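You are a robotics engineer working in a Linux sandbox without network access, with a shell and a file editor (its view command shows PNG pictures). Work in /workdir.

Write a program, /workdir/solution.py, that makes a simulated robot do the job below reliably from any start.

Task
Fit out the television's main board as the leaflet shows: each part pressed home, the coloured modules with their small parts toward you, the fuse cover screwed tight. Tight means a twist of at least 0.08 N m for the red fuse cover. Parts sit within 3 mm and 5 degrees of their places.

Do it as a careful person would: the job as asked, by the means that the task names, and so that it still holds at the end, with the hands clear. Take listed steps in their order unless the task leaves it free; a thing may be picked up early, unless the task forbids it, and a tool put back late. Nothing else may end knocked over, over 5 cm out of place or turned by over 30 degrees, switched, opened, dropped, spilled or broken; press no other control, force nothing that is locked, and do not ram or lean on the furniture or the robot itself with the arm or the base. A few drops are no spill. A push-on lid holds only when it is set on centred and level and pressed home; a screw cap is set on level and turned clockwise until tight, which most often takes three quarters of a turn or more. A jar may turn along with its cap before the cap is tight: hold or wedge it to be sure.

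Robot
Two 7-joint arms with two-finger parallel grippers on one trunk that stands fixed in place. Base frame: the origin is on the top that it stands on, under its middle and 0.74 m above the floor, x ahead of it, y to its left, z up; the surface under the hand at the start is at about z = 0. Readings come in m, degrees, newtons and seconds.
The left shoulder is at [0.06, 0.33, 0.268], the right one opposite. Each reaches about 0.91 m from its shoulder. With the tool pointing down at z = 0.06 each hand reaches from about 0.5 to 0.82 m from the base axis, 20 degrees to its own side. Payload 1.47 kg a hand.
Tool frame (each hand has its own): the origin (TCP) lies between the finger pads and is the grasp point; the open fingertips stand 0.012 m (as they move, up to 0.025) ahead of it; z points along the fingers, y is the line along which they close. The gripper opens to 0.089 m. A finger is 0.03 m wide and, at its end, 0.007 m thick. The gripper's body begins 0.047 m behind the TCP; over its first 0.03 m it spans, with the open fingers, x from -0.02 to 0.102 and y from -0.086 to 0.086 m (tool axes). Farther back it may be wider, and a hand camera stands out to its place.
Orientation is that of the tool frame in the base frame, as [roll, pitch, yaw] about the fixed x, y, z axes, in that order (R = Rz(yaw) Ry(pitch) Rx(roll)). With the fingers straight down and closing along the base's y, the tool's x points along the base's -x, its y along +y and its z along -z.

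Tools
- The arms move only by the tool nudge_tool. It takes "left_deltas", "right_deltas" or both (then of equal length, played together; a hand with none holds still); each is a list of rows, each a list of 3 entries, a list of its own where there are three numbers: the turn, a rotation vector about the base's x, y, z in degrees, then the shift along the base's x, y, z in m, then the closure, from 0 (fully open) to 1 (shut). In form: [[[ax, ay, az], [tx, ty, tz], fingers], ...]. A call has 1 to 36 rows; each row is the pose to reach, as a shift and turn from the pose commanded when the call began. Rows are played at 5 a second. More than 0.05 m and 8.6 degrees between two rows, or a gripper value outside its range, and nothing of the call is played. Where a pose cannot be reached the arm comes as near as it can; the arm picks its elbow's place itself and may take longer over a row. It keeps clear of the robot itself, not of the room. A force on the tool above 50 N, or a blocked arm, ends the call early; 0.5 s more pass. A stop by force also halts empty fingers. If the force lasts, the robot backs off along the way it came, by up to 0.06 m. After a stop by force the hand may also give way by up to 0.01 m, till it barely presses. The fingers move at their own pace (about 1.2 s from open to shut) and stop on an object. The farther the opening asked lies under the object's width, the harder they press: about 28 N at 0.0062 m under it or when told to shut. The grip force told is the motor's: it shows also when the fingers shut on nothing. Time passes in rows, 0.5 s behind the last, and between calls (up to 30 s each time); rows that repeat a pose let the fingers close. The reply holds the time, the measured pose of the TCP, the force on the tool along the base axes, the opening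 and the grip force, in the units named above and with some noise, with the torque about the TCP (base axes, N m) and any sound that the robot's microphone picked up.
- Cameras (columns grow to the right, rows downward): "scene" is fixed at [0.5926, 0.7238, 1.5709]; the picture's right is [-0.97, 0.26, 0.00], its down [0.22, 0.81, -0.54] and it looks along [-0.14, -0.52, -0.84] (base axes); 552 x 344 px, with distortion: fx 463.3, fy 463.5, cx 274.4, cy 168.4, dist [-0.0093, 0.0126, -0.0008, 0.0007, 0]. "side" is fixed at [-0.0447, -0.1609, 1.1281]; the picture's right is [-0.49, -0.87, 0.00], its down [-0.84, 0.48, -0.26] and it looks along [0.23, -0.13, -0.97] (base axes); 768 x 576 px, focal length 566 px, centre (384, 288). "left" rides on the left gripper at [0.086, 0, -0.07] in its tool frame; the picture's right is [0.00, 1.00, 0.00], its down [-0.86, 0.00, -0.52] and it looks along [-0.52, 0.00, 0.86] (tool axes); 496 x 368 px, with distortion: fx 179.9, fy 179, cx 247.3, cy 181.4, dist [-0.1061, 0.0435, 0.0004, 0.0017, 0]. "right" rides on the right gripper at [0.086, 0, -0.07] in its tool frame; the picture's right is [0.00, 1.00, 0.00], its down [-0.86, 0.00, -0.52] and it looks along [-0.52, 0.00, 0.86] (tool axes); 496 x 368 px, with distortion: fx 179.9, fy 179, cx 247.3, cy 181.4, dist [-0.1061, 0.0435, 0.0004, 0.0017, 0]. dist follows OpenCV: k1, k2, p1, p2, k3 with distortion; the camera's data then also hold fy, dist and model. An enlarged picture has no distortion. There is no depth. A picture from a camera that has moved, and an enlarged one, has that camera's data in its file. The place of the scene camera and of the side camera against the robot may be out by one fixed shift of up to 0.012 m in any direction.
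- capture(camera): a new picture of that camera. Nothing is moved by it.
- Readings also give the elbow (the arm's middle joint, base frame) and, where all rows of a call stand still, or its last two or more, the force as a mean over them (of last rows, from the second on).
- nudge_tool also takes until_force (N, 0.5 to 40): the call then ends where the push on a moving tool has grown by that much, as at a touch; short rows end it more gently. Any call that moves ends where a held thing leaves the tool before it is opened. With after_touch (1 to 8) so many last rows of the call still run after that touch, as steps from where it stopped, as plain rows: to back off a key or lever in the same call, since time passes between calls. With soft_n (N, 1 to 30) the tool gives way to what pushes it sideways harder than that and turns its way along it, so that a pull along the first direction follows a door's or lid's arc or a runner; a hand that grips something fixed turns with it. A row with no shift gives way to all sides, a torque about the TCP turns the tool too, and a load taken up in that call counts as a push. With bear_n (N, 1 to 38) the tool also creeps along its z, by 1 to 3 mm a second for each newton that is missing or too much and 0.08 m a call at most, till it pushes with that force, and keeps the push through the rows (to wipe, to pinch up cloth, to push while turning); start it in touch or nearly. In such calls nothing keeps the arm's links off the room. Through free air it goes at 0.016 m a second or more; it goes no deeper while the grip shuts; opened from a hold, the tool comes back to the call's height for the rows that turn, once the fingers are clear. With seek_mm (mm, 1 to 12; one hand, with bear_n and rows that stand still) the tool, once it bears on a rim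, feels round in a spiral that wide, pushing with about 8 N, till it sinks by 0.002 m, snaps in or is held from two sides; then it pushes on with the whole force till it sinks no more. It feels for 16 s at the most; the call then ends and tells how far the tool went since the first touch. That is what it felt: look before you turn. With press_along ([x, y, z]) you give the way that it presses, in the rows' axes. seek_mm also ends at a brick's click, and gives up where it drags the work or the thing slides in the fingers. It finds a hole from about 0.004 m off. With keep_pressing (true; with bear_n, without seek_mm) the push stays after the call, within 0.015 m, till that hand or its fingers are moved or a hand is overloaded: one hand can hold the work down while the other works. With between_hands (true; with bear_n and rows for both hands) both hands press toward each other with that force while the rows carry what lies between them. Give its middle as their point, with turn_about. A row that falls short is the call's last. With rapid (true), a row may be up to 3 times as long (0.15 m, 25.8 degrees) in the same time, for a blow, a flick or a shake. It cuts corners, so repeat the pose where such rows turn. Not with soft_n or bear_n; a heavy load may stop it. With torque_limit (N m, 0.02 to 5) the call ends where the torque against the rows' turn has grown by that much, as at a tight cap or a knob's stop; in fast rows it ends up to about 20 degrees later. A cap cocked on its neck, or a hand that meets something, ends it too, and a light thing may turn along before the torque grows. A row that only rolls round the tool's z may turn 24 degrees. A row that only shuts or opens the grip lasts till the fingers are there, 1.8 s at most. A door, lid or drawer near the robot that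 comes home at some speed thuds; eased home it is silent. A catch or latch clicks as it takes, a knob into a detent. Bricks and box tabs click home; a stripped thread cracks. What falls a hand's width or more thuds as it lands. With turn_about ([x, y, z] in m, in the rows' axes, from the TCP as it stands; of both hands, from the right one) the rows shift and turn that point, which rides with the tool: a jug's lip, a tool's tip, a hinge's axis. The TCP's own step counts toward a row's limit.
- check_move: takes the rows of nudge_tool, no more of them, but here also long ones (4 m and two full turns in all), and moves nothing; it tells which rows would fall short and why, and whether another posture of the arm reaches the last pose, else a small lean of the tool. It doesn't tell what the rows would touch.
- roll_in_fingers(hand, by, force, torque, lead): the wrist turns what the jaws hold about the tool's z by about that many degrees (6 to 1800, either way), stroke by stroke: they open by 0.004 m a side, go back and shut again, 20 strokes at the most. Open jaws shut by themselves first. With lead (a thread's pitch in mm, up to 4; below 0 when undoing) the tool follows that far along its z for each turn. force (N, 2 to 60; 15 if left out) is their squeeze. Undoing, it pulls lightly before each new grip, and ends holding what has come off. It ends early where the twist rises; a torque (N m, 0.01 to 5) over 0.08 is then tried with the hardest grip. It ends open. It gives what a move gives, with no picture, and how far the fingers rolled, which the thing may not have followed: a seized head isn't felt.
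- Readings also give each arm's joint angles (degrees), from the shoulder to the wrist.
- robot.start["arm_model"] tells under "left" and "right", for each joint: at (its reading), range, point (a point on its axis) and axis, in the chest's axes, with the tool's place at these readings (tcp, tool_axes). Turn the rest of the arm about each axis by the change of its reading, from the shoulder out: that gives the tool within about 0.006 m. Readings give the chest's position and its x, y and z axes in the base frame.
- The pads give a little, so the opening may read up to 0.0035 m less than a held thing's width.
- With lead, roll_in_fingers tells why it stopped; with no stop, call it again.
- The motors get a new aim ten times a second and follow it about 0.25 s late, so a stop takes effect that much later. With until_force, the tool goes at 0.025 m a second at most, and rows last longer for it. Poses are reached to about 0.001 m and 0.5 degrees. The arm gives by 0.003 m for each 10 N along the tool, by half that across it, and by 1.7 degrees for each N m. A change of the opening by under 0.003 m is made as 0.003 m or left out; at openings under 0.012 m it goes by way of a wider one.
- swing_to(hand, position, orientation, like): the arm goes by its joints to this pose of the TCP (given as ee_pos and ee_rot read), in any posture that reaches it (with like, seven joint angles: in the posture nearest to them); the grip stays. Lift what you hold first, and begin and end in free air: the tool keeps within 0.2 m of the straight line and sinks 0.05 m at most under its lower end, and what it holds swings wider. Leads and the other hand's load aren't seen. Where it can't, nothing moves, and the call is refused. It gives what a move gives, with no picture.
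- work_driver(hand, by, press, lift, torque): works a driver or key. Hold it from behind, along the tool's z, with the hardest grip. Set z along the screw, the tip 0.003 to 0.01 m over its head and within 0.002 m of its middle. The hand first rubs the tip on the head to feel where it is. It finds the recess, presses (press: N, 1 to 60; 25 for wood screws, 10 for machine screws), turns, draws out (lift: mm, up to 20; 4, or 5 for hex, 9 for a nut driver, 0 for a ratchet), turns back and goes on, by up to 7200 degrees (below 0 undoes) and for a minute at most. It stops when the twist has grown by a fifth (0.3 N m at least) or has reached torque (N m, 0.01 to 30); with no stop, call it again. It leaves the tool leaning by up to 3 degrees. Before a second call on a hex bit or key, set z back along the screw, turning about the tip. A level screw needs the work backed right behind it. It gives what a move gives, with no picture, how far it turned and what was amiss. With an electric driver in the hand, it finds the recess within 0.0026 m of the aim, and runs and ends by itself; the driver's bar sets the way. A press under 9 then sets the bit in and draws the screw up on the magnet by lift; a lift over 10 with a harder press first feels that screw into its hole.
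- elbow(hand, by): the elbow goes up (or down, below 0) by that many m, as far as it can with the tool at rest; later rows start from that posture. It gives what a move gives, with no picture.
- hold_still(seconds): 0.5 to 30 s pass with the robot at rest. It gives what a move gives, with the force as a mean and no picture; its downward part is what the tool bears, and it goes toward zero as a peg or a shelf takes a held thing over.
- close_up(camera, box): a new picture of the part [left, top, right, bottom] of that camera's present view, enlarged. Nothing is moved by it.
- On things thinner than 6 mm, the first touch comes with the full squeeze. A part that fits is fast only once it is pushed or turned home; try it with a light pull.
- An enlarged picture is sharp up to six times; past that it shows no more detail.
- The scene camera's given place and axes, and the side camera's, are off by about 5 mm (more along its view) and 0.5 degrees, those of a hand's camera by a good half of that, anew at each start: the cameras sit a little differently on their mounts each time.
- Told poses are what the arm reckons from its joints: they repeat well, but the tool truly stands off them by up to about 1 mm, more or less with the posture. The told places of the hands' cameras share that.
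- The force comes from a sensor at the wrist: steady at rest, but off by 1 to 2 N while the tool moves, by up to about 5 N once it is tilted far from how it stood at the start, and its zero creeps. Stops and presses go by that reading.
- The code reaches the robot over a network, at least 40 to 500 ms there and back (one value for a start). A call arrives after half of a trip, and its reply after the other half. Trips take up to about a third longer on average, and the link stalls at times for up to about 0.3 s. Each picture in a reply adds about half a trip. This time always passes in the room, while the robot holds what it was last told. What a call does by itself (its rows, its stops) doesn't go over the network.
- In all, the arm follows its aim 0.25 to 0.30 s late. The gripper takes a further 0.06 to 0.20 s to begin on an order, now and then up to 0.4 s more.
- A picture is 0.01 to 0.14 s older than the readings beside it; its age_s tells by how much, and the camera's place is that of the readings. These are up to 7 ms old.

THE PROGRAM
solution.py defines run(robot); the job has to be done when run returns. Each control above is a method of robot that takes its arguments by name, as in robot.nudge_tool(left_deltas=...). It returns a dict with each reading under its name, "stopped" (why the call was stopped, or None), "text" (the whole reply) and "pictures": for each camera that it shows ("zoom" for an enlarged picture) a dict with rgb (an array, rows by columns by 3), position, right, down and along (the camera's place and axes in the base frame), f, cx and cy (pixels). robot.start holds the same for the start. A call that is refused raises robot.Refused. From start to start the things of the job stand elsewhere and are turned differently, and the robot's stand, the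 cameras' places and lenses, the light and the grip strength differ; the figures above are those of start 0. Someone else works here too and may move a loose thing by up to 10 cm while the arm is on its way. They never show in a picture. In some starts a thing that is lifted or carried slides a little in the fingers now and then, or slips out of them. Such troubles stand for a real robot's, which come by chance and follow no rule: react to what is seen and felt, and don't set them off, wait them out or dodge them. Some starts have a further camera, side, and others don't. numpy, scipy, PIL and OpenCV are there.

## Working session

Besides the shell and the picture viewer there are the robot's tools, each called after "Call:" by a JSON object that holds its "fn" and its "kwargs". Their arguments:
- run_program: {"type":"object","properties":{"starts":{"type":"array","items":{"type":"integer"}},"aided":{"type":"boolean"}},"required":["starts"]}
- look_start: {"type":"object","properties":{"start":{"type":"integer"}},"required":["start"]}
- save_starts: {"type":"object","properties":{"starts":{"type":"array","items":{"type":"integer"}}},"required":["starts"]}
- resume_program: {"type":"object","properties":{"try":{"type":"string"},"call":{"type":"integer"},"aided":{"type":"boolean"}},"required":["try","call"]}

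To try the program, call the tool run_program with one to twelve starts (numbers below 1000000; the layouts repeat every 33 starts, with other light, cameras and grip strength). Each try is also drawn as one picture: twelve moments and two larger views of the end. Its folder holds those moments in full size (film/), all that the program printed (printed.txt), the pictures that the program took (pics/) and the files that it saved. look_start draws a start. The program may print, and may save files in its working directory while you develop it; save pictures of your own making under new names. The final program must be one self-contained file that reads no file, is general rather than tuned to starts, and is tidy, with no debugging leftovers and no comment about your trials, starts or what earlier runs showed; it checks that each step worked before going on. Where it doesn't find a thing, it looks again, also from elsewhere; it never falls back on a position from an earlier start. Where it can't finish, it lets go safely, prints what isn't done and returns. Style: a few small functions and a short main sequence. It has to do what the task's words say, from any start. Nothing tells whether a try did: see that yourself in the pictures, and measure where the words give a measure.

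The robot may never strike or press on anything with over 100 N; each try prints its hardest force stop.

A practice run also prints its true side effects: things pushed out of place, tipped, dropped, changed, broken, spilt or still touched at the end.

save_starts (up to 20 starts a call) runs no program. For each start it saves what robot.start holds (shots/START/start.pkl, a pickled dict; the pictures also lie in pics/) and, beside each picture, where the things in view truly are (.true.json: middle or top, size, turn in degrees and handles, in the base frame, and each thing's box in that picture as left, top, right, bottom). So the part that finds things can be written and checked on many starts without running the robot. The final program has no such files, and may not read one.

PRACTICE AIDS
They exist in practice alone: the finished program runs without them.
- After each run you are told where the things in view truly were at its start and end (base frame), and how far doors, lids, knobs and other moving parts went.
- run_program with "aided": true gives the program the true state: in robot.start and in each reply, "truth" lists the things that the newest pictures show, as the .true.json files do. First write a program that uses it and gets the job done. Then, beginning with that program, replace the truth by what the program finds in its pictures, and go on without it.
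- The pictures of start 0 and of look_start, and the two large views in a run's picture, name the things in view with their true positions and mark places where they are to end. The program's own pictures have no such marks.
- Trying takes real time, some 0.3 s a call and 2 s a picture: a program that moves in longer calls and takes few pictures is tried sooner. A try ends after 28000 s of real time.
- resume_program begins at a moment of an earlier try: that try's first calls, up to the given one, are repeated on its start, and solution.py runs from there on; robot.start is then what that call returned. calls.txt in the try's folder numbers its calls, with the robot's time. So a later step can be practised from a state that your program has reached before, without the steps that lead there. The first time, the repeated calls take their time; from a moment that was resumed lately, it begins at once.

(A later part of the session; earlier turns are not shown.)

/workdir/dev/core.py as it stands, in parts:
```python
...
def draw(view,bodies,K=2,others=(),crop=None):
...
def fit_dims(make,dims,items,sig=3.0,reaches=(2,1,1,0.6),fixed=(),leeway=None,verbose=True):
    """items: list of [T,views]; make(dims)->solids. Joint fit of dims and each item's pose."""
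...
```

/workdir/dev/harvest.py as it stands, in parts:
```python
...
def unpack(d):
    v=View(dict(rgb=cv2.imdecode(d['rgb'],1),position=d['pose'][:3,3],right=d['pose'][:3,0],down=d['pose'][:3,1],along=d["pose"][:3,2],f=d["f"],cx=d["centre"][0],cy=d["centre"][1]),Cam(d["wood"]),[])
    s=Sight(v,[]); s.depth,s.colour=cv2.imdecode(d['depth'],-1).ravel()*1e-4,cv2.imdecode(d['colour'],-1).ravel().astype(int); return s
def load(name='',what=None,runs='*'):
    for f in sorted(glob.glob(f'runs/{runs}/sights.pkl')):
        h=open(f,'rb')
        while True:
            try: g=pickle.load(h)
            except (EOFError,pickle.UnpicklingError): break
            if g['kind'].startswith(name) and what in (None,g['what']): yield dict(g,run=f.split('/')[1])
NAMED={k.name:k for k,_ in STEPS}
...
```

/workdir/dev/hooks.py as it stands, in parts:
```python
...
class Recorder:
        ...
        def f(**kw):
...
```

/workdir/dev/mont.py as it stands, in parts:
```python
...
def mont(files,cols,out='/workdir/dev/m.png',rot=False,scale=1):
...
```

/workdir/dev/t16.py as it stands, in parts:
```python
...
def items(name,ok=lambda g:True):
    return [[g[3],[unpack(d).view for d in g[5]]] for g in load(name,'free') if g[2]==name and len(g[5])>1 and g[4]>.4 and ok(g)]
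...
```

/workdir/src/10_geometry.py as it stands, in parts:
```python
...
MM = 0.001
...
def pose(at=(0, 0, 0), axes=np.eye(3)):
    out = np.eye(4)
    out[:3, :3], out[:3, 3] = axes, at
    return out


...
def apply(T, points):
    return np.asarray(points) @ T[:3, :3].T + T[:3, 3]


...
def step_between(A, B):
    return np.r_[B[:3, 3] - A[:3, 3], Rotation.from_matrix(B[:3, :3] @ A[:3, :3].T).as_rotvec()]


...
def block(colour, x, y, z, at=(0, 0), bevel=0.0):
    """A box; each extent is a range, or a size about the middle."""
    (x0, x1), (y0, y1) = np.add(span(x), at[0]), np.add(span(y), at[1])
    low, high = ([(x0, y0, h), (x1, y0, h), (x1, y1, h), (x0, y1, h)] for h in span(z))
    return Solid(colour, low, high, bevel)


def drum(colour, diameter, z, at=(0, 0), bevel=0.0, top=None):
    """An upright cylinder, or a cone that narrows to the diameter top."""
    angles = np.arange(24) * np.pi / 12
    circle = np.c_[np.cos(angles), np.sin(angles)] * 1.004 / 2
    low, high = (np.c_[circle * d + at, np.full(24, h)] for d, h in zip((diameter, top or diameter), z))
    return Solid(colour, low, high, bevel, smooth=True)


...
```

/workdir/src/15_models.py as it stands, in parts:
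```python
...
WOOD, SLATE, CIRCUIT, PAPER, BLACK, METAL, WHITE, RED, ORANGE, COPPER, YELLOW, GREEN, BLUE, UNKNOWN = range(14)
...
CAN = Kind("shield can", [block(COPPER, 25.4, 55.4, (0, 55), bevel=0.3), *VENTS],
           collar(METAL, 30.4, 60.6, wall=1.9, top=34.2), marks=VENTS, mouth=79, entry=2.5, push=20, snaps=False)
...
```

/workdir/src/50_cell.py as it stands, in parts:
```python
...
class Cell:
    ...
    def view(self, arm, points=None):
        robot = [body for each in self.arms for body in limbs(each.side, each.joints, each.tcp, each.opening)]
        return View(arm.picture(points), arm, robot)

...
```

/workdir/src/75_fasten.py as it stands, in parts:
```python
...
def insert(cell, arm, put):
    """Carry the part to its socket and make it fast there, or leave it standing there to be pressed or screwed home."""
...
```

```bash
cd /workdir; cat > dev/t59.py <<'E'
from harvest import *
H=pickle.load(open('/tmp/H.pkl','rb')); print(len(H),'time',np.mean([h['time'] for h in H]))
def pick(h,n,pen=.01):
    k=NAMED[h['kind']]
    sc=[f[1]+.06*(i==0)-pen*np.linalg.norm(apply(f[0],k.corners)-apply(h['guess'],k.corners),axis=1).mean()/MM for i,f in enumerate(h['fits'][:n])]
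    return int(np.argmax(sc))
def ch(h,i):
    k=NAMED[h['kind']]; s=step_between(h['guess']@pose(k.middle),h['fits'][i][0]@pose(k.middle)); a=h['tcp'][:3,:3]; return np.r_[s[:3]@a*1e3,np.degrees(s[3:]@a)][[0,2,4]].round(1)
def err(h,i): return ((apply(h['fits'][i][0],NAMED[h['kind']].middle)-h['truth']['centre'])*1e3).round(1) if h['truth'] else ''
import collections; S=collections.defaultdict(list)
for h in H:
    a,b=pick(h,3),pick(h,99); S[h['kind'].split()[-1] if 'transf' not in h['kind'] else h['kind'][:3]].append(h['fits'][b][1])
    if np.abs(ch(h,a)-ch(h,b)).max()>.8 or np.abs(ch(h,b)).max()>3: print(h['run'][-3:],h['call'],h['kind'][:6],'%.2f |'%h['fits'][0][1],'%.2f'%h['fits'][a][1],ch(h,a),err(h,a),'|','%.2f'%h['fits'][b][1] if a!=b else '',*([ch(h,b),err(h,b)] if a!=b else []))
for k,v in S.items(): print(k,len(v),np.percentile(v,[0,10,50]).round(2),end='; ')
E
python3 dev/t59.py | sed 's/  */ /g' | cut -c1-140
```

```text
520 time 0.6210220309404226
430 782 heat s 0.35 | 0.35 [-0.3 -0.4 0.6] | 0.70 [-0.2 -4.9 -2.2] 
430 891 green 0.30 | 0.50 [0. 3.9 0.1] | 0.50 [-0.1 4.1 0.1] 
430 936 shield 0.25 | 0.25 [0. 0.5 0.2] | 0.54 [-0. 4.7 -2.6] 
430 1035 shield 0.32 | 0.54 [-0.6 4.6 -0.8] | 0.55 [-0.9 3.3 -3.7] 
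430 1459 relay 0.27 | 0.36 [-0.2 0.8 1.1] | 0.44 [ 1.5 -1.5 -6.3] 
430 1492 relay 0.49 | 0.49 [0.2 0.1 0.4] | 0.56 [ 0.1 -0. -2.1] 
430 1523 relay 0.45 | 0.52 [ 0.2 0.1 -2.9] | 0.55 [-1. 1.4 0.7] 
431 651 heat s 0.53 | 0.74 [-0.3 1.4 -4.2] | 0.74 [-0.3 1.4 -4.2] 
431 815 heat s 0.30 | 0.45 [-4.5 -2.1 8.8] | 0.54 [-1.3 -5.1 2.3] 
431 879 heat s 0.36 | 0.65 [-0.9 -4.4 -1.4] | 0.66 [-0.9 -4.3 -1.4] 
431 1152 shield 0.28 | 0.54 [0.7 5.7 2.3] | 0.62 [1.4 3.5 0. ] 
431 1540 relay 0.55 | 0.71 [-2.9 7.5 13.9] | 
432 1214 relay 0.51 | 0.63 [-3.1 2. 0.9] | 0.64 [-3.1 1.9 0.4] 
433 296 blue m 0.52 | 0.52 [ 0.9 1.1 -0.1] | 0.59 [-0.1 3.1 0.5] 
433 545 heat s 0.48 | 0.72 [ 0.4 3.1 -0.8] | 0.72 [ 0.5 3.1 -0.8] 
433 630 heat s 0.29 | 0.29 [ 0.7 -0.6 0.2] | 0.47 [-1.2 3.9 -2.4] 
433 866 capaci 0.53 | 0.62 [-1.3 1.3 -3.1] | 0.64 [-0.8 0.6 -7.2] 
433 936 capaci 0.25 | 0.65 [-3.5 -0.4 -0.7] | 0.65 [-3.4 -0.5 -0.7] 
433 1013 capaci 0.54 | 0.54 [-0.2 -0.5 0. ] | 0.63 [ 0.1 -1. -10.4] 
433 1149 tuner 0.68 | 0.79 [-3.6 2.9 -1.1] | 0.81 [-3.6 2.9 -1.1] 
434 801 shield 0.58 | 0.58 [-0.5 -0.1 -0.9] | 0.65 [-0.7 -1.3 -3.3] 
434 929 capaci 0.64 | 0.72 [-0.3 -1.6 3.1] | 0.72 [-0.4 -1.5 3.1] 
434 1208 tuner 0.43 | 0.77 [-0.8 -8.4 1.8] | 0.77 [-0.8 -8.4 1.9] 
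435 797 heat s 0.41 | 0.51 [-0.6 -3.1 -1.2] | 0.72 [ 0. -4.4 -0.4] 
435 864 white 0.36 | 0.48 [ 1.4 -2.4 -0.7] | 0.57 [-0.3 0.7 0.6] 
435 1279 relay 0.46 | 0.73 [1. 1.4 4.7] | 0.74 [0.9 0. 1.2] 
436 968 capaci 0.24 | 0.46 [-0.3 -3.6 -2.4] | 0.70 [-0.3 -4.8 0.4] 
436 1207 relay 0.54 | 0.54 [-1.1 -0.3 -1.8] | 0.69 [-2.3 0.7 1.2] 
436 1283 relay 0.47 | 0.47 [-1.7 0.1 -1.3] | 0.60 [-1.3 0.6 4.7] 
436 1368 fuse c 0.56 | 0.56 [-0.6 0.9 0.2] | 0.65 [ 0.5 0.1 -4.6] 
437 570 heat s 0.34 | 0.53 [-2.5 -0.9 -2.9] | 0.59 [-2.7 -0.5 0.2] 
437 1079 tuner 0.14 | 0.85 [-3.8 0.2 -1. ] | 
437 1154 relay 0.44 | 0.44 [ 0.1 -0.3 0.6] | 0.50 [ 0.3 -0.5 -2.7] 
437 1190 relay 0.26 | 0.57 [0.4 4.1 1.3] | 0.58 [0.3 4.4 2.3] 
330 223 blue m 0.39 | 0.39 [ 0.4 -0.3 -0.8] [ 0.7 -1.7 0.9] | 0.54 [-1.9 5.4 2. ] [ 0.6 -4. -4.7]
330 523 heat s 0.48 | 0.69 [1.9 1. 3.6] [-0.9 -0.8 0.3] | 0.71 [1.9 0.9 2.1] [-1. -0.9 0.3]
330 589 white 0.43 | 0.56 [ 0.7 2. -0.8] [ 1.2 -0.9 2.5] | 0.63 [ 0. 3.5 -0.4] [ 1.2 -0.2 1. ]
330 842 capaci 0.68 | 0.76 [-1.4 2.5 -3.5] [ 0.5 -1.4 1.6] | 0.76 [-1.4 2.4 -6.3] [ 0.5 -1.4 1.7]
330 1110 relay 0.37 | 0.60 [-2.3 4.2 1.7] [ 2. 2.1 -0.5] | 0.60 [-2.3 4.4 2.6] [ 2. 2.3 -0.6]
330 1140 relay 0.58 | 0.58 [-1.3 0.6 -1.3] [ 0.2 -0.5 0.9] | 0.69 [-2. 1.2 1.1] [ 0.2 -1.4 0.5]
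330 1266 relay 0.45 | 0.45 [0.2 0.7 0.2] [-0.4 -2.5 -4.7] | 0.59 [-0.6 -3.4 4.1] [-0.4 -2.3 -0.5]
330 1483 fuse c 0.52 | 0.52 [-0.8 0.6 0.8] | 0.62 [-0.1 0.1 -3.5] 
330 1497 fuse c 0.17 | 0.17 [ 0.2 -0.1 0.5] | 0.58 [-0.4 9.3 1.3] 
331 285 yellow 0.42 | 0.56 [-1. 3.9 -0.3] [ 0.2 -1.1 0.6] | 
331 323 red mo 0.32 | 0.53 [0.6 3.9 0.5] [ 0.7 -1.5 0.2] | 0.61 [-3.5 7.1 -3.1] [ 0.6 2.6 -3.1]
331 675 green 0.43 | 0.43 [ 0. -0.4 -0.7] [ 0.6 -0.5 -0.3] | 0.54 [-2.5 1.5 -3.2] [ 0.6 2. -2.2]
331 1330 fuse c 0.58 | 0.58 [0.1 0.1 0.2] | 0.67 [ 1.5 -1.3 -2.4] 
334 818 capaci 0.53 | 0.53 [0.6 0.5 0.2] [-0.5 0.2 -0.3] | 0.60 [0.3 0.7 2.8] [-0.6 0.4 -0.5]
334 940 tuner 0.52 | 0.76 [-3.7 1.2 -0.2] [ 0.1 1.6 -1.7] | 0.77 [-3.7 1.2 -0.2] [ 0.1 1.6 -1.8]
334 967 tuner 0.51 | 0.65 [ 2.5 -2.5 -1. ] [0.7 0.8 1.6] | 0.63 [ 1.2 -0.1 1.4] [ 0.5 -0.4 -0.8]
334 1007 relay 0.48 | 0.48 [ 0. -0.1 0.4] [ 1.4 0.2 -2.2] | 0.67 [-1.1 0.6 -2.9] [ 2. 0.2 -3.4]
334 1073 relay 0.47 | 0.47 [-0.1 0.2 0.4] [ 0.7 -0.1 0.4] | 0.57 [-0.5 1.1 3.9] [ 0.6 -0.2 -0.6]
339 1127 capaci 0.24 | 0.65 [-3.6 0.3 -1.2] [-0.5 -0.5 -3.2] | 
339 1465 relay 0.51 | 0.63 [-2.8 2. 4.2] [-1.2 -1.6 -1.3] | 0.63 [-2.7 2. 4.3] [-1.2 -1.6 -1.2]
339 1761 fuse 0.09 | 0.49 [-1.3 -0.6 -1.3] [-4. -1.5 -4.5] | 0.63 [ 1.2 -5.1 3.9] [-0.5 -1.6 -0.8]
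339 1767 fuse 0.51 | 0.66 [ 2.2 -4.8 4.7] [ 0.1 -3.2 -0.7] | 
342 498 heat s 0.49 | 0.49 [-0.6 0.5 -1. ] [-2.1 -0.4 -1. ] | 0.55 [-0.2 0.6 1. ] [-1.8 -0.4 -0.7]
342 1257 power 0.27 | 0.46 [ 1.3 -0.4 11.8] [ 1.8 1. -0.5] | 0.58 [-2.1 -0.4 -0.8] [-1.1 1. 1.2]
352 305 red mo 0.38 | 0.38 [ 0.3 -0.3 -0.1] [-0.6 0.8 1.5] | 0.49 [-2. 4.3 1.7] [-0.7 -1.5 -3.1]
356 900 relay 0.17 | 0.27 [ 0.6 2.8 -1.5] [-0.9 -2.2 -0.4] | 0.29 [ 0.1 3.4 -1.6] [-1.3 -2.5 -1. ]
356 1025 relay 0.56 | 0.56 [-0.5 0.1 0.7] [ 0. -0.5 1.9] | 0.71 [ 0.6 -1.2 3.6] [ 1.2 -0.7 3.2]
360 747 capaci 0.50 | 0.66 [-1.8 6.5 13.4] [-3.6 2. -4.2] | 0.64 [-0.6 -1.7 0.5] [ 2.2 -0.9 0.9]
360 1014 relay 0.53 | 0.53 [1.1 0. 1.8] [-0.1 -1.2 1.6] | 0.59 [ 0.5 0.8 -0.8] [-0.6 -1.1 0.8]
360 1107 relay 0.47 | 0.59 [-1.4 3.1 1.6] [ 0.3 -0.5 0.4] | 0.60 [-1.4 3.1 1.2] [ 0.4 -0.5 0.5]
360 1243 fuse c 0.57 | 0.57 [-0.7 0.1 0.8] | 0.65 [ 0.1 -0.4 -3.1] 
module 80 [0.38 0.43 0.52]; fly 39 [0.15 0.56 0.69]; sink 88 [0.22 0.49 0.57]; can 36 [0.46 0.5 0.57]; capacitor 79 [0.53 0.62 0.67]; tuner 
```

```bash
cd /workdir; export OMP_NUM_THREADS=1; cat > /tmp/v.py <<'E'
import sys; sys.path.insert(0,'dev')
from harvest import *
items=[]
for run in ('027_start432','027_start433','027_start435','027_start437'):
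    for g in load('shield',None,run):
        ss=[unpack(d) for d in g['sights']]
        for s in ss: s.view.sight=s
        if g['what']=='free' and g['found'] and g['pose'][2,2]>.99: items.append([g['pose'],[s.view for s in ss]])
print(len(items))
mk=lambda d:[block(COPPER,d['x'],d['y'],(0,d['h']),bevel=.3),*(drum(BLACK,d['d'],(d['h'],d['h']+d['t']),at=(0,y)) for y in (-d['s'],0,d['s']))]
fit_dims(mk,dict(x=25.4,y=55.4,h=55,d=3.6,s=13.8,t=.05),items,fixed=('t',))
H=pickle.load(open('/tmp/H.pkl','rb')); ims=[]
for run,call in (('027_start430',936),('027_start431',1152),('027_start432',797)):
    h=[h for h in H if h['run']==run and h['call']==call][0]; g=[g for g in load('shield','held',run) if g['call']==call][0]; s=unpack(g['sights'][0])
    T=max(h['fits'],key=lambda f:f[1])[0]; im=draw(s.view,[(CAN.solids,T)],K=3,crop=20); ims.append(cv2.resize(im,None,fx=520/im.shape[0],fy=520/im.shape[0],interpolation=cv2.INTER_AREA))
mont(ims,3)
E
timeout 300 python3 /tmp/v.py
```

```text
19
support 0.62 x=25.34 y=55.55 h=54.98 d=3.44 s=15.09
```

View /workdir/dev/m.png

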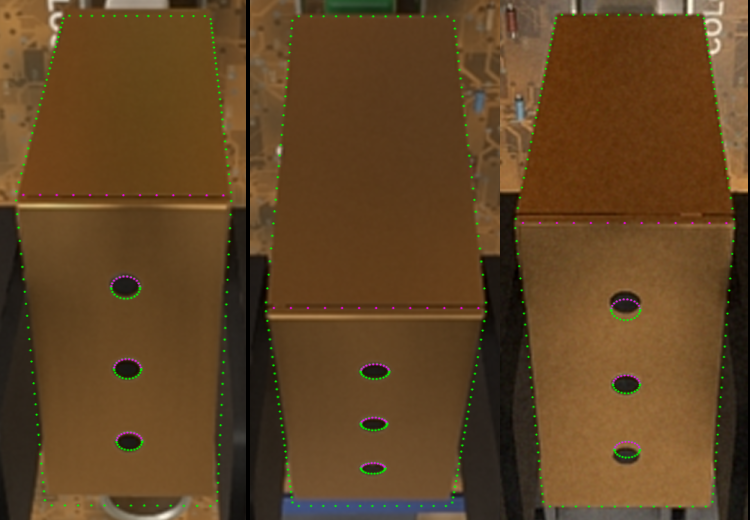

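```bash
cd /workdir && wc -l src/* && cat src/00_head* src/10_geometry* src/15_models*
```

```text
   14 src/00_head.py
  161 src/10_geometry.py
  120 src/15_models.py
   21 src/16_palette.py
  121 src/20_arm.py
  127 src/25_clearance.py
  177 src/30_vision.py
  210 src/35_search.py
  121 src/40_motion.py
  130 src/50_cell.py
  142 src/55_survey.py
  237 src/60_plan.py
  101 src/70_handle.py
  134 src/75_fasten.py
   88 src/80_job.py
   13 src/90_main.py
 1917 total
"""Fit out the television's main board in the leaflet's order."""
import itertools
import math
from collections import Counter
from contextlib import suppress
from dataclasses import dataclass
from functools import cache, cached_property

import cv2
import numpy as np
from scipy.optimize import least_squares
from scipy.sparse.csgraph import dijkstra
from scipy.spatial.distance import cdist
from scipy.spatial.transform import Rotation
# ---------------------------------------------------------------- poses and solids

MM = 0.001
X, Y, Z = np.eye(3)


def unit(v):
    return v / np.maximum(np.linalg.norm(v, axis=-1, keepdims=True), 1e-12)


def pose(at=(0, 0, 0), axes=np.eye(3)):
    out = np.eye(4)
    out[:3, :3], out[:3, 3] = axes, at
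    return out


def turn(axis, degrees):
    return pose(axes=Rotation.from_rotvec(np.radians(degrees) * np.asarray(axis)).as_matrix())


def inverse(T):
    return pose(-T[:3, :3].T @ T[:3, 3], T[:3, :3].T)


def apply(T, points):
    return np.asarray(points) @ T[:3, :3].T + T[:3, 3]


def displaced(T, step):
    """T shifted by step[:3] and turned about its own origin by the rotation vector step[3:], in outer axes."""
    return pose(T[:3, 3] + step[:3], Rotation.from_rotvec(step[3:]).as_matrix() @ T[:3, :3])


def step_between(A, B):
    return np.r_[B[:3, 3] - A[:3, 3], Rotation.from_matrix(B[:3, :3] @ A[:3, :3].T).as_rotvec()]


def spread(shift_mm, degrees, axes=np.eye(3), pivot=np.zeros(3)):
    """How far a pose may be out: a column for each of three shifts along the axes and three turns about them."""
    ways = np.block([[axes, np.cross(pivot, axes.T).T], [0 * axes, axes]])
    return ways * (np.r_[np.ones(3) * shift_mm * MM, np.radians(np.ones(3) * degrees)] + 1e-6)


def angle(a, b):
    """Degrees between unit vectors."""
    return np.degrees(np.arccos(np.clip((a * b).sum(-1), -1, 1)))


def lattice(xs, ys, zs=(0.0,)):
    return np.array(list(itertools.product(xs, ys, zs)))


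def around(centre, radius):
    """Points all round the centre."""
    return centre + radius * unit(lattice(*[(-1, 0, 1)] * 3))


class Solid:
    """A convex body between two polygons (mm), with its faces for ray casting and its edges for matching."""

    def __init__(self, colour, low, high, bevel=0.0, smooth=False):
        self.colour, self.bevel, self.smooth = colour, bevel * MM, smooth
        low, high = np.array(low, float) * MM, np.array(high, float) * MM
        self.corners = np.vstack([low, high])
        self.middle = (self.corners.min(0) + self.corners.max(0)) / 2
        self.half = np.ptp(self.corners, axis=0) / 2
        n = len(low)
        sides = unit(np.cross(np.roll(low, -1, 0) - low, high - low))
        lid = unit(np.cross(low[1] - low[0], low[2] - low[1]))
        self.normals = np.vstack([sides, -lid, lid])
        self.offsets = (self.normals * np.vstack([low, low[0], high[0]])).sum(1)
        rows = []
        for i in range(n):
            j = (i + 1) % n
            for a, b, face, soft in ((low[i], low[j], -lid, 0), (high[i], high[j], lid, 0),
                                     (low[i], high[i], sides[i - 1], smooth)):
                count = int(np.clip(np.round(np.linalg.norm(b - a) / (2 * MM)), smooth, 30))
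                rows += [np.r_[a + (b - a) * (k + 0.5) / count, unit(b - a), sides[i], face, soft]
                         for k in range(count)]
        self.edges = np.reshape(rows, (-1, 13))

    def shifted(self, by):
        return Solid(self.colour, *np.split(self.corners / MM + by, 2), self.bevel / MM, self.smooth)

    def depth(self, eye, rays):
        """Where each ray enters, in units of its length; inf for a miss."""
        slope = rays @ self.normals.T
        reach = (self.offsets - self.normals @ eye) / np.where(np.abs(slope) < 1e-12, 1e-12, slope)
        enter = np.where(slope <= -1e-12, reach, -np.inf).max(1)
        leave = np.where(slope > -1e-12, reach, np.inf).min(1)
        return np.where((enter <= leave) & (enter > 0), enter, np.inf)

    def outline(self, eye):
        """Points and directions of the edges that face the eye, and which of them are contours."""
        point, along, one, other, soft = np.split(self.edges, [3, 6, 9, 12], axis=1)
        faces = [((eye - point) * normal).sum(1) > 0 for normal in (one, other)]
        contour = faces[0] != faces[1]
        keep = contour | (faces[0] & (soft[:, 0] == 0))
        outward = unit(np.cross(along, eye - point))
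        outward *= np.sign((outward * (one + other)).sum(1, keepdims=True))
        outward = np.where(contour[:, None], outward, unit(one + other))
        core = (one + other) / (1 + (one * other).sum(1, keepdims=True))
        return point[keep], (self.bevel * (outward - core))[keep], along[keep], contour[keep]


def span(extent):
    return (-extent / 2, extent / 2) if np.isscalar(extent) else extent


def block(colour, x, y, z, at=(0, 0), bevel=0.0):
    """A box; each extent is a range, or a size about the middle."""
    (x0, x1), (y0, y1) = np.add(span(x), at[0]), np.add(span(y), at[1])
    low, high = ([(x0, y0, h), (x1, y0, h), (x1, y1, h), (x0, y1, h)] for h in span(z))
    return Solid(colour, low, high, bevel)


def drum(colour, diameter, z, at=(0, 0), bevel=0.0, top=None):
    """An upright cylinder, or a cone that narrows to the diameter top."""
    angles = np.arange(24) * np.pi / 12
    circle = np.c_[np.cos(angles), np.sin(angles)] * 1.004 / 2
    low, high = (np.c_[circle * d + at, np.full(24, h)] for d, h in zip((diameter, top or diameter), z))
    return Solid(colour, low, high, bevel, smooth=True)


def paint(solid):
    """A patch of colour that has no edges to match."""
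    solid.edges = np.empty((0, 13))
    return solid


def cast(bodies, eye, rays):
    """Depth and colour of the first solid on each ray; bodies are (solids, pose) pairs."""
    depth, colour = np.full(len(rays), np.inf), np.full(len(rays), -1)
    lengths = np.linalg.norm(rays, axis=1)
    for solids, T in bodies:
        start, ways = apply(inverse(T), eye), rays @ T[:3, :3]
        for solid in solids:
            to = solid.middle - start
            near = np.flatnonzero(to @ to - (ways @ to / lengths) ** 2 <= solid.half @ solid.half)
            found = solid.depth(start, ways[near])
            first = found < depth[near]
            depth[near[first]], colour[near[first]] = found[first], solid.colour
    return depth, colour


class Skin:
    """Points spread evenly over what shows of some solids from six sides; each stands for the same area."""

    def __init__(self, solids, count=400):
        corners = np.vstack([solid.corners for solid in solids])
        low, size = corners.min(0), np.ptp(corners, axis=0)
        self.area, rows = 2 * size @ np.roll(size, 1) / count, []
        for normal in (X, Y, Z, -X, -Y, -Z):
            counts = np.where(normal, 1, np.ceil(size / np.sqrt(self.area))).astype(int)
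            eye = low + size / 2 + 50 * normal
            rays = low + size * (np.array(list(np.ndindex(*counts))) + 0.5) / counts - eye
            depth, colour = cast([(solids, np.eye(4))], eye, rays)
            hit = np.isfinite(depth)
            rows.append(np.c_[eye + rays[hit] * depth[hit, None], np.tile(normal, (hit.sum(), 1)), colour[hit]])
        self.points, self.normals, colours = np.split(np.vstack(rows), [3, 6], axis=1)
        self.colours = colours[:, 0].astype(int)
# ---------------------------------------------------------------- the parts and the bench, in mm
# A part's frame lies in the middle of its foot: x across its thickness, y along its width, z up.

WOOD, SLATE, CIRCUIT, PAPER, BLACK, METAL, WHITE, RED, ORANGE, COPPER, YELLOW, GREEN, BLUE, UNKNOWN = range(14)


@dataclass(eq=False)
class Kind:
    name: str
    solids: list
    socket: list
    marks: tuple = ()           # details that tell its ends apart
    handles: tuple = ()         # what it may be held by besides its widest faces
    seat: float = 29.0          # height of its foot once home
    mouth: float = 37.0         # height of its foot where it first meets the board's fittings
    entry: float = 7.0          # how near it is to its seat once it is surely inside its socket
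    lean: float = 16.0          # degrees that the tool may lean as it puts the part in
    ways: int = 2               # how many ways round it may go in
    push: float = 38.0          # newtons that it is pressed with at most
    snaps: bool = True          # whether it is heard to go home

    def __post_init__(self):
        corners = np.vstack([solid.corners for solid in self.solids])
        self.middle = Z * corners[:, 2].max() / 2
        self.half = np.abs(corners - self.middle).max(0)
        self.corners, self.radius = corners, np.linalg.norm(corners - self.middle, axis=1).max()
        self.hull = block(UNKNOWN, *(2 * self.half[:2] / MM + 2), (0, 2 * self.half[2] / MM + 1))
        self.skin = Skin(self.solids)
        self.round, self.thin = self.ways > 2, self.half[0] < 7 * MM
        self.bulk = np.prod(2 * self.half / MM) ** (2 / 3)      # about the area of one side, in square mm
        self.spins = np.array([turn(Z, 360 * way / self.ways) for way in range(self.ways)])


@dataclass(eq=False)
class Part:
    kind: Kind
    pose: np.ndarray
    home: bool = False

    @property
    def middle(self):
        return apply(self.pose, self.kind.middle)

    def overlaps(self, other):
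        return (np.abs(apply(inverse(other.pose), self.middle) - other.kind.middle) < other.kind.half + 2 * MM).all()


def collar(colour, x, y, wall=2.4, top=37):
    """A socket's frame; the hollow is drawn as a thin lid."""
    return [block(colour, x, y, (29, top)), block(UNKNOWN, x - 2 * wall, y - 2 * wall, (top, top + 0.02))]


def ring(colour, outer, inner, top):
    return [drum(colour, outer, (29, top)), drum(UNKNOWN, inner, (top, top + 0.02))]


def module(name, colour):
    card, head = block(colour, 1.6, 44.2, (7.5, 48.5)), block(colour, 12, 46, (39.2, 49), bevel=1.2)
    sill, tongue = block(colour, 7, 44.2, (7, 12), bevel=0.4), block(YELLOW, 5, 36.5, (0, 7), bevel=1.1)
    small_parts = paint(block(UNKNOWN, (-0.9, -0.8), 42, (13, 38)))
    return Kind(f"{name} module", [card, head, sill, tongue, small_parts], collar(colour, 11.6, 44, wall=2.7),
                handles=(sill,), lean=46, ways=1)


MODULES = {name: module(name, colour) for name, colour in
           dict(blue=BLUE, yellow=YELLOW, red=RED, white=WHITE, green=GREEN).items()}
FLYBACK = Kind("flyback transformer",
               [drum(BLACK, 32, (7, 47.8)), drum(BLACK, 32, (47.8, 51), top=26), drum(RED, 12, (51, 58)),
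                drum(RED, 12, (58, 60), top=8), block(YELLOW, 17, 23, (0, 7), bevel=0.8),
                *(block(BLACK, 10.5, 10, (10, 45.7), at=(0, y), bevel=1.2) for y in (-18, 18))],
               collar(BLACK, 23.6, 29.6))
SINK = Kind("heat sink", [block(METAL, 9, 18, (0, 34)), paint(block(METAL, 3, 31, (0, 34))),
                          *(block(METAL, 18, 1.2, (0, 34), at=(0, y)) for y in (-15.4, -12.2, -9, 9, 12.2, 15.4))],
            [block(METAL, 4.3, 10.2, (29, 48.8))], marks=(block(UNKNOWN, 6.4, 12.4, (-0.05, 0)),), mouth=49)
VENTS = tuple(drum(BLACK, 3.6, (55, 55.05), at=(0, y)) for y in (-13.8, 0, 13.8))
CAN = Kind("shield can", [block(COPPER, 25.4, 55.4, (0, 55), bevel=0.3), *VENTS],
           collar(METAL, 30.4, 60.6, wall=1.9, top=34.2), marks=VENTS, mouth=79, entry=2.5, push=20, snaps=False)
CAPACITOR = Kind("capacitor", [drum(BLUE, 24.5, (0, 41.8), bevel=1), drum(METAL, 19, (41.8, 42))],
                 ring(METAL, 32, 25.8, 39), mouth=39, ways=12)
TUNER = Kind("tuner", [block(METAL, 18, 54, (6.5, 46.6), bevel=0.5), block(YELLOW, 7.3, 44.5, (0, 6.5), bevel=0.8)],
             collar(BLACK, 13.6, 51.7))
RELAY = Kind("relay", [block(ORANGE, 17.6, 21.6, (11.5, 35), bevel=1.2), block(BLACK, 18, 22, (7, 11.5), bevel=0.5),
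                       block(YELLOW, 11.5, 14.5, (0, 7), bevel=0.8)], collar(BLACK, 17.7, 21.4))
FUSE = Kind("fuse", [drum(WHITE, 6, (6, 26)), *(drum(METAL, 6.3, z, bevel=0.5) for z in ((0, 6), (26, 32)))],
            ring(BLACK, 13.9, 6.7, 48), seat=30, mouth=48, entry=2.5, lean=61, ways=12, push=12, snaps=False)
COVER = Kind("fuse cover", [drum(RED, 23.2, (0, 27.5))], [], marks=(drum(UNKNOWN, 15, (-0.05, 0)),),
             seat=41.5, mouth=62, entry=10, lean=1, ways=12, push=3, snaps=False)
POWER = Kind("power transformer",
             [block(BLACK, 16.3, 44, (7, 45)), block(YELLOW, 35.5, 28.8, (14.4, 37.3), bevel=3),
              block(YELLOW, 20.5, 26.5, (0, 7), bevel=0.8),
              *(block(BLACK, 35.6, 31.5, z) for z in ((7, 8.6), (12.7, 14.4), (37.3, 39.1)))], collar(BLACK, 27.7, 33.7))

# The leaflet's steps, with each socket's place from the middle of the board.
STEPS = [(MODULES["blue"], (72.6, -8.9)), (MODULES["yellow"], (72.6, 58.3)), (MODULES["red"], (72.6, 125.4)),
         (FLYBACK, (72.6, -128.1)), (SINK, (72.6, -70.0)), (SINK, (5.5, -22.0)),
         (MODULES["white"], (5.5, 45.2)), (MODULES["green"], (5.5, 122.2)), (CAN, (5.5, 45.2)), (CAN, (5.5, 122.2)),
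         (CAPACITOR, (5.5, -78.1)), (CAPACITOR, (5.5, -130.2)), (TUNER, (-65.6, 120.1)),
         (RELAY, (-65.6, 54.9)), (RELAY, (-65.6, 7.9)), (FUSE, (-65.6, -45.2)), (COVER, (-65.6, -45.2)),
         (POWER, (-65.6, -118.3))]
KINDS = Counter(kind for kind, _ in STEPS)

FRAME = [block(CIRCUIT, 211, 331, (27, 29)),
         *(block(BLUE, 221, 16.5, (0, 32), at=(0, y), bevel=0.8) for y in (-173.7, 173.7)),
         *(block(BLUE, 221, 16, (0, 27), at=(0, y)) for y in (-158, 158)),
         *(drum(METAL, 16, (32, 36.5), at=(x, y), bevel=0.6) for x in (-98.3, 98.3) for y in (-169.3, 169.3))]
SOCKETS = [solid.shifted((*at, 0)) for kind, at in STEPS for solid in kind.socket]
BOARD = FRAME + SOCKETS
TRAYS = [block(SLATE, (-99.5, 75.3), (237, 418), (0, 6)), block(SLATE, (-99.5, 36), (-416, -238), (0, 6))]
NESTS = [*(block(SLATE, 13, 47, (6, 13.5), at) for at in ((-13, 282), (47, 282), (-13, 368), (47, 368), (-73, 368))),
         *(block(SLATE, 22, 26, (6, 13.5), at=(-72.5, y)) for y in (-268, -325)),
         block(SLATE, 16, 55, (6, 13.5), at=(-73, 282)), block(SLATE, 28, 33, (6, 13.5), at=(-2, -277)),
         block(SLATE, 32, 37, (6, 13.5), at=(-2, -366.5)), drum(SLATE, 16, (6, 18.5), at=(-73, -385))]
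RACKS = [(list(MODULES.values()), [(-13, 282, 7), (47, 282, 7), (-13, 368, 7), (47, 368, 7), (-73, 368, 7)]),
         ([FUSE], [(-73, -385, 6)])]
TABLE = [block(WOOD, (-415, 435), (-575, 1500), (-40, 0))]
SURROUNDS = [block(UNKNOWN, (430, 600), (-700, 1500), (0, 1500)), block(UNKNOWN, (-900, 600), (-700, -570), (0, 1500)),
             block(UNKNOWN, (-130, 170), (505, 1200), (0, 25)), block(UNKNOWN, (140, 435), (650, 1300), (0, 300))]
# The leaflet on its stand, in a frame that leans back as it does.
LEAFLET = [Solid(PAPER, *([(0, y, 0), (168, y, 91), (0, y, 302)] for y in (210, -210)))]
LEAFLET_LEAN = turn(Y, 28.5)
```

```bash
cd /workdir && cat src/70_handle* src/75_fasten*
```

```text
# ---------------------------------------------------------------- carrying a part

GIVE = 0.3 * MM         # how far the arm gives for each newton


def raised(T, height):
    return pose(height * Z) @ T


def sight_of(cell, arm, part):
    return Sight(cell.view(arm, around(part.middle, part.kind.radius + 18 * MM)), cell.bodies(part))


def take(cell, part, move):
    """Go to the part, make sure that it is still there, and grip it."""
    arm, kind, grasp = move.arm, part.kind, move.grasp
    cell.travel(arm, move.take.joints)
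    arm.set_opening(WIDEST)
    sights = [sight_of(cell, arm, part)]
    fingers = apply(part.pose @ grasp.tool, finger_balls(WIDEST)[:, :3])
    height = apply(part.pose, kind.corners)[:, 2].max() - fingers[:, 2].min() + 15 * MM
    arm.set_opening(move.take.opening)
    arm.feel_way(backed_off(part.pose @ grasp.tool, height))
    sights.append(sight_of(cell, arm, part))
    T, support = align(kind.solids, part.pose, sights, spread([2, 2, 1], [1.5, 1.5, 3]), (2.5, 1.2, 0.8))
    if support < BARELY_SEEN or not colours_agree(kind, T, sights[1:]):
        raise Setback(f"the {kind.name} isn't where it was")
    part.pose = unspun(kind, T, part.pose)
    arm.feel_way(part.pose @ grasp.tool)
    tool = centred(inverse(part.pose) @ arm.tcp, grasp.tool)
    arm.set_opening(0)
    firm = -4.5 * MM < arm.opening - grasp.width < 1.5 * MM
    if not firm and not (move.stopovers == ASIDE and arm.opening > kind.half.min()):
        arm.set_opening(move.take.opening)
        raise Setback(f"the fingers didn't close well on the {kind.name}")
    arm.part, arm.grasp = part, Grasp(tool, grasp.width if firm else arm.opening)


def centred(tool, planned):
    """The grasp once the fingers have squared the part up between them."""
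    step = step_between(planned, tool)
    closing = planned[:3, 1]
    return displaced(planned, np.r_[step[:3] - closing * (step[:3] @ closing), closing * (step[3:] @ closing)])


def lift(cell, arm):
    """Raise the part to cruising height, after drawing it out from under the board's edge if need be."""
    hand, eaves = arm.hand(), Obstacles([(FRAME[:1], cell.board), (STAND, np.eye(4))], MAST)

    def room(T):
        return eaves.hand_gaps([raised(T, height) for height in COLUMN[1:]], hand).min()

    if room(arm.tcp) < 1 * MM:
        shifts = [pose(20 * MM * turn(Z, heading)[:3, 0] + 1 * MM * Z) for heading in range(0, 360, 30)]
        arm.feel_way(max((shift @ arm.tcp for shift in shifts), key=room), force=12)
    cell.rise(arm, until_force=25)


def check_hold(cell, arm):
    """See how the part sits in the fingers, since it may have slid."""
    part, kind, axes = arm.part, arm.part.kind, arm.tcp[:3, :3]
    part.pose = expected = arm.tcp @ inverse(arm.grasp.tool)
    sights, pivot = [sight_of(cell, arm, part)], arm.tcp[:3, 3] + 15 * MM * axes[:, 2] - expected[:3, 3]
    fits = [align(kind.solids, expected, sights, spread([0.6, 0.4, 0.6], [0.4, 1.5, 0.4], axes, pivot), (1.5, 0.8, 0.5))]
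    slid = climb(kind.skin, expected[None], sights, spread([4, 0, 4], [0, 8, 0], axes), keeps=(1, 6, 6, 5, 4, 4, 3))
    fits += [align(kind.solids, T, sights, spread([3, 0.4, 3], [0.4, 6, 0.4], axes, pivot), (3, 1.5, 0.8, 0.5))
             for T in (expected, *slid[:2])]

    def score(fit):
        slide = np.linalg.norm(apply(fit[0], kind.corners) - apply(expected, kind.corners), axis=1).mean()
        return fit[1] + 0.06 * (fit is fits[0]) - 0.01 * slide / MM

    part.pose = unspun(kind, max(fits, key=score)[0], expected)
    arm.grasp = Grasp(inverse(part.pose) @ arm.tcp, arm.grasp.width)


def touch_down(arm, floor, pace):
    """Go down till something is felt, to the height floor at most; returns the force as it read before."""
    rest = arm.force
    arm.slide(raised(arm.tcp, floor - arm.tcp[2, 3]), pace, until_force=2.5)
    arm.shift(0 * Z)
    return rest


def let_go(cell, arm, opening, rest):
    """Take the push off, open the fingers and lift the hand away."""
    arm.shift(Z * max(0, arm.force[2] - rest[2] - 1) * GIVE)
    part, arm.part = arm.part, None
    part.pose = arm.tcp @ inverse(arm.grasp.tool)
    arm.set_opening(opening)
    cell.rise(arm)


def set_down(cell, arm, put):
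    """Carry the part to a place on the bench and leave it there."""
    cell.travel(arm, put.joints)
    check_hold(cell, arm)
    tool = put.pose @ arm.grasp.tool
    arm.feel_way(aloft(tool, arm.hand()))
    arm.feel_way(raised(tool, 5 * MM))
    let_go(cell, arm, put.opening, touch_down(arm, tool[2, 3] - 7 * MM, 1 * MM))
# ---------------------------------------------------------------- making a part fast

FITTED = np.array([3 * MM, 3 * MM, 5])      # how far a part may be from its seat: across, in height and in degrees
FEELERS = [radius * MM * turn(Z, heading)[:3, 0] for radius, heading in
           [(0, 0), *itertools.product((1.1, 2.2), (0, 180, 90, 270, 45, 225, 135, 315))]]


def socket_sight(cell, arm, seat):
    sight = Sight(cell.view(arm, around(seat[:3, 3] + 8 * MM * Z, 70 * MM)), cell.bodies(arm.part))
    sight.add([(arm.part.kind.solids, arm.tcp @ inverse(arm.grasp.tool))])
    return sight


def line_up(cell, arm, seat, sights):
    """Bring the part just over its socket; returns the tool's pose once the part is home."""
    kind = arm.part.kind
    height = (kind.mouth - kind.seat) * MM
    arm.feel_way(raised(seat @ arm.grasp.tool, height + 14 * MM))
    check_hold(cell, arm)
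    sights, pivot = [*sights, socket_sight(cell, arm, seat)], seat[:3, 3] - cell.board[:3, 3]
    board, support = max((align(BOARD, cell.board, sights, spread(shift, 0.15, pivot=pivot), reaches)
                          for shift, reaches in ((1.2, (2, 1, 0.6)), (2.5, (4, 2, 1, 0.6)))), key=lambda fit: fit[1])
    if support < BARELY_SEEN:
        raise Setback(f"the socket for the {kind.name} isn't to be seen")
    home = pose(apply(board @ inverse(cell.board), seat[:3, 3]), seat[:3, :3]) @ arm.grasp.tool
    arm.feel_way(raised(home, height + 4 * MM))
    return home


def press(arm, rest, floor, force, rim=np.inf):
    """Push on in small steps, yielding sideways, till a snap, that force or the height floor; then take the push off.

    A part that stands fast above the height rim has missed its socket, and isn't forced.
    """
    start, ordered, touch = arm.tcp[:3, 3], np.zeros(3), arm.tcp[2, 3]
    while not arm.snapped and (push := arm.force[2] - rest[2]) < force and arm.tcp[2, 3] > floor:
        if push < 4:
            touch = arm.tcp[2, 3]
        if push > 14 and arm.tcp[2, 3] > max(rim, touch - 1 * MM):
            break
        step = (0.25 * MM * (arm.force - rest) + 0.6 * (start - arm.tcp[:3, 3])) * [1, 1, 0] - 2 * MM * Z
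        arm.shift(step)
        ordered += step
        if arm.stopped:
            return
    arm.shift(arm.tcp[:3, 3] - start - ordered)


def push_in(arm, home, offsets, gently):
    """Press the part down at each offset in turn till it enters its socket; returns the force as it reads at rest."""
    kind = arm.part.kind
    floor, inside = home[2, 3] - 3 * MM, home[2, 3] + kind.entry * MM
    for offset in offsets:
        arm.slide(pose(offset + (arm.tcp[2, 3] - home[2, 3]) * Z) @ home)
        rest = touch_down(arm, floor, 2 * MM)
        press(arm, rest, floor, kind.push, inside if gently else np.inf)
        if arm.snapped or arm.tcp[2, 3] < inside:
            break
        arm.shift(4 * MM * Z)
    return rest


def insert(cell, arm, put):
    """Carry the part to its socket and make it fast there, or leave it standing there to be pressed or screwed home."""
    part, kind = arm.part, arm.part.kind
    cell.travel(arm, put.joints)
    sights, arm.snapped = [socket_sight(cell, arm, put.pose)], False
    for attempt, feelers in enumerate((9, 1, 17, 5)):
        home = line_up(cell, arm, put.pose, sights)
        rest = push_in(arm, home, FEELERS[:feelers], gently=attempt % 2 == 0)
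        done = arm.tcp[2, 3] < home[2, 3] + kind.entry * MM
        if kind.snaps:
            done = arm.snapped or done and attempt >= (3 if kind in MODULES.values() else 1)
        if done:
            let_go(cell, arm, put.opening, rest)
            part.pose = put.pose
            part.home = arm.snapped if kind.snaps else kind is not COVER and looks_seated(cell, arm, part)
            return
        cell.rise(arm, until_force=25)
    raise Setback(f"the {kind.name} doesn't go in")


def misfit(kind, T, seat):
    """How far a pose is from the seat: across and in height, and in degrees."""
    T = unspun(kind, T, seat)
    step = min((step_between(seat @ spin, T) for spin in kind.spins), key=lambda step: step[3:] @ step[3:])
    return np.array([np.linalg.norm(step[:2]), abs(step[2]), np.degrees(np.linalg.norm(step[3:]))])


def looks_seated(cell, arm, part):
    """Whether the hand's camera, from where it is, sees the part in the place where it should be."""
    sights = [sight_of(cell, arm, part)]
    T, support = align(part.kind.solids, part.pose, sights, spread([1, 1, 2], 2), (2.5, 1.2, 0.8))
    return support > BARELY_SEEN and colours_agree(part.kind, T, sights) and (misfit(part.kind, T, part.pose) < FITTED).all()


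def press_with_fingertips(cell, part, seat):
    """Press home a part that stands in its socket; tells whether it went all the way."""
    hand, top, options = hand_balls(0.0), apply(seat, 2 * part.kind.middle) + tip_ahead(0) * Z, []
    for arm, yaw in itertools.product(cell.arms, range(0, 360, 30)):
        T, obstacles = pose(top) @ turn(Z, yaw) @ DOWN, cell.obstacles(arm, cell.hulls(but=part))
        if obstacles.hand_gaps([T], hand)[0] > 2 * MM:
            if reach := reachable(arm.side, [aloft(T, hand), T], hand, obstacles, arm.joints):
                options.append((*reach, arm, T))
    if not options:
        return False
    _, joints, arm, T = min(options, key=lambda option: option[0])
    cell.travel(arm, joints)
    arm.set_opening(0)
    arm.feel_way(raised(T, part.pose[2, 3] - seat[2, 3] + 6 * MM))
    arm.snapped = False
    press(arm, touch_down(arm, top[2] - 3 * MM, 2 * MM), top[2] - 3 * MM, part.kind.push + 3)
    down = arm.snapped or abs(arm.tcp[2, 3] - top[2]) < 2 * MM
    cell.rise(arm)
    return down


def tighten(cell, part, seat):
    """Screw down the cover that stands on its holder; tells whether it came tight in its place."""
    part.pose = raised(seat, part.pose[2, 3] - seat[2, 3])
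    if not (move := Planner(cell, part, seat, 0).first_move([0])):
        raise Setback(f"the {part.kind.name} can't be got at")
    take(cell, part, move)
    arm = move.arm
    arm.part, part.pose = None, seat
    with suppress(Setback):
        for _ in range(3):
            arm.call("roll_in_fingers", hand=arm.side, by=1500, force=20, torque=0.14, lead=2)
            if arm.stopped:
                break
    tight = "torque asked for" in (arm.stopped or "")
    arm.set_opening(move.take.opening)
    cell.rise(arm)
    return tight and looks_seated(cell, arm, part)
```

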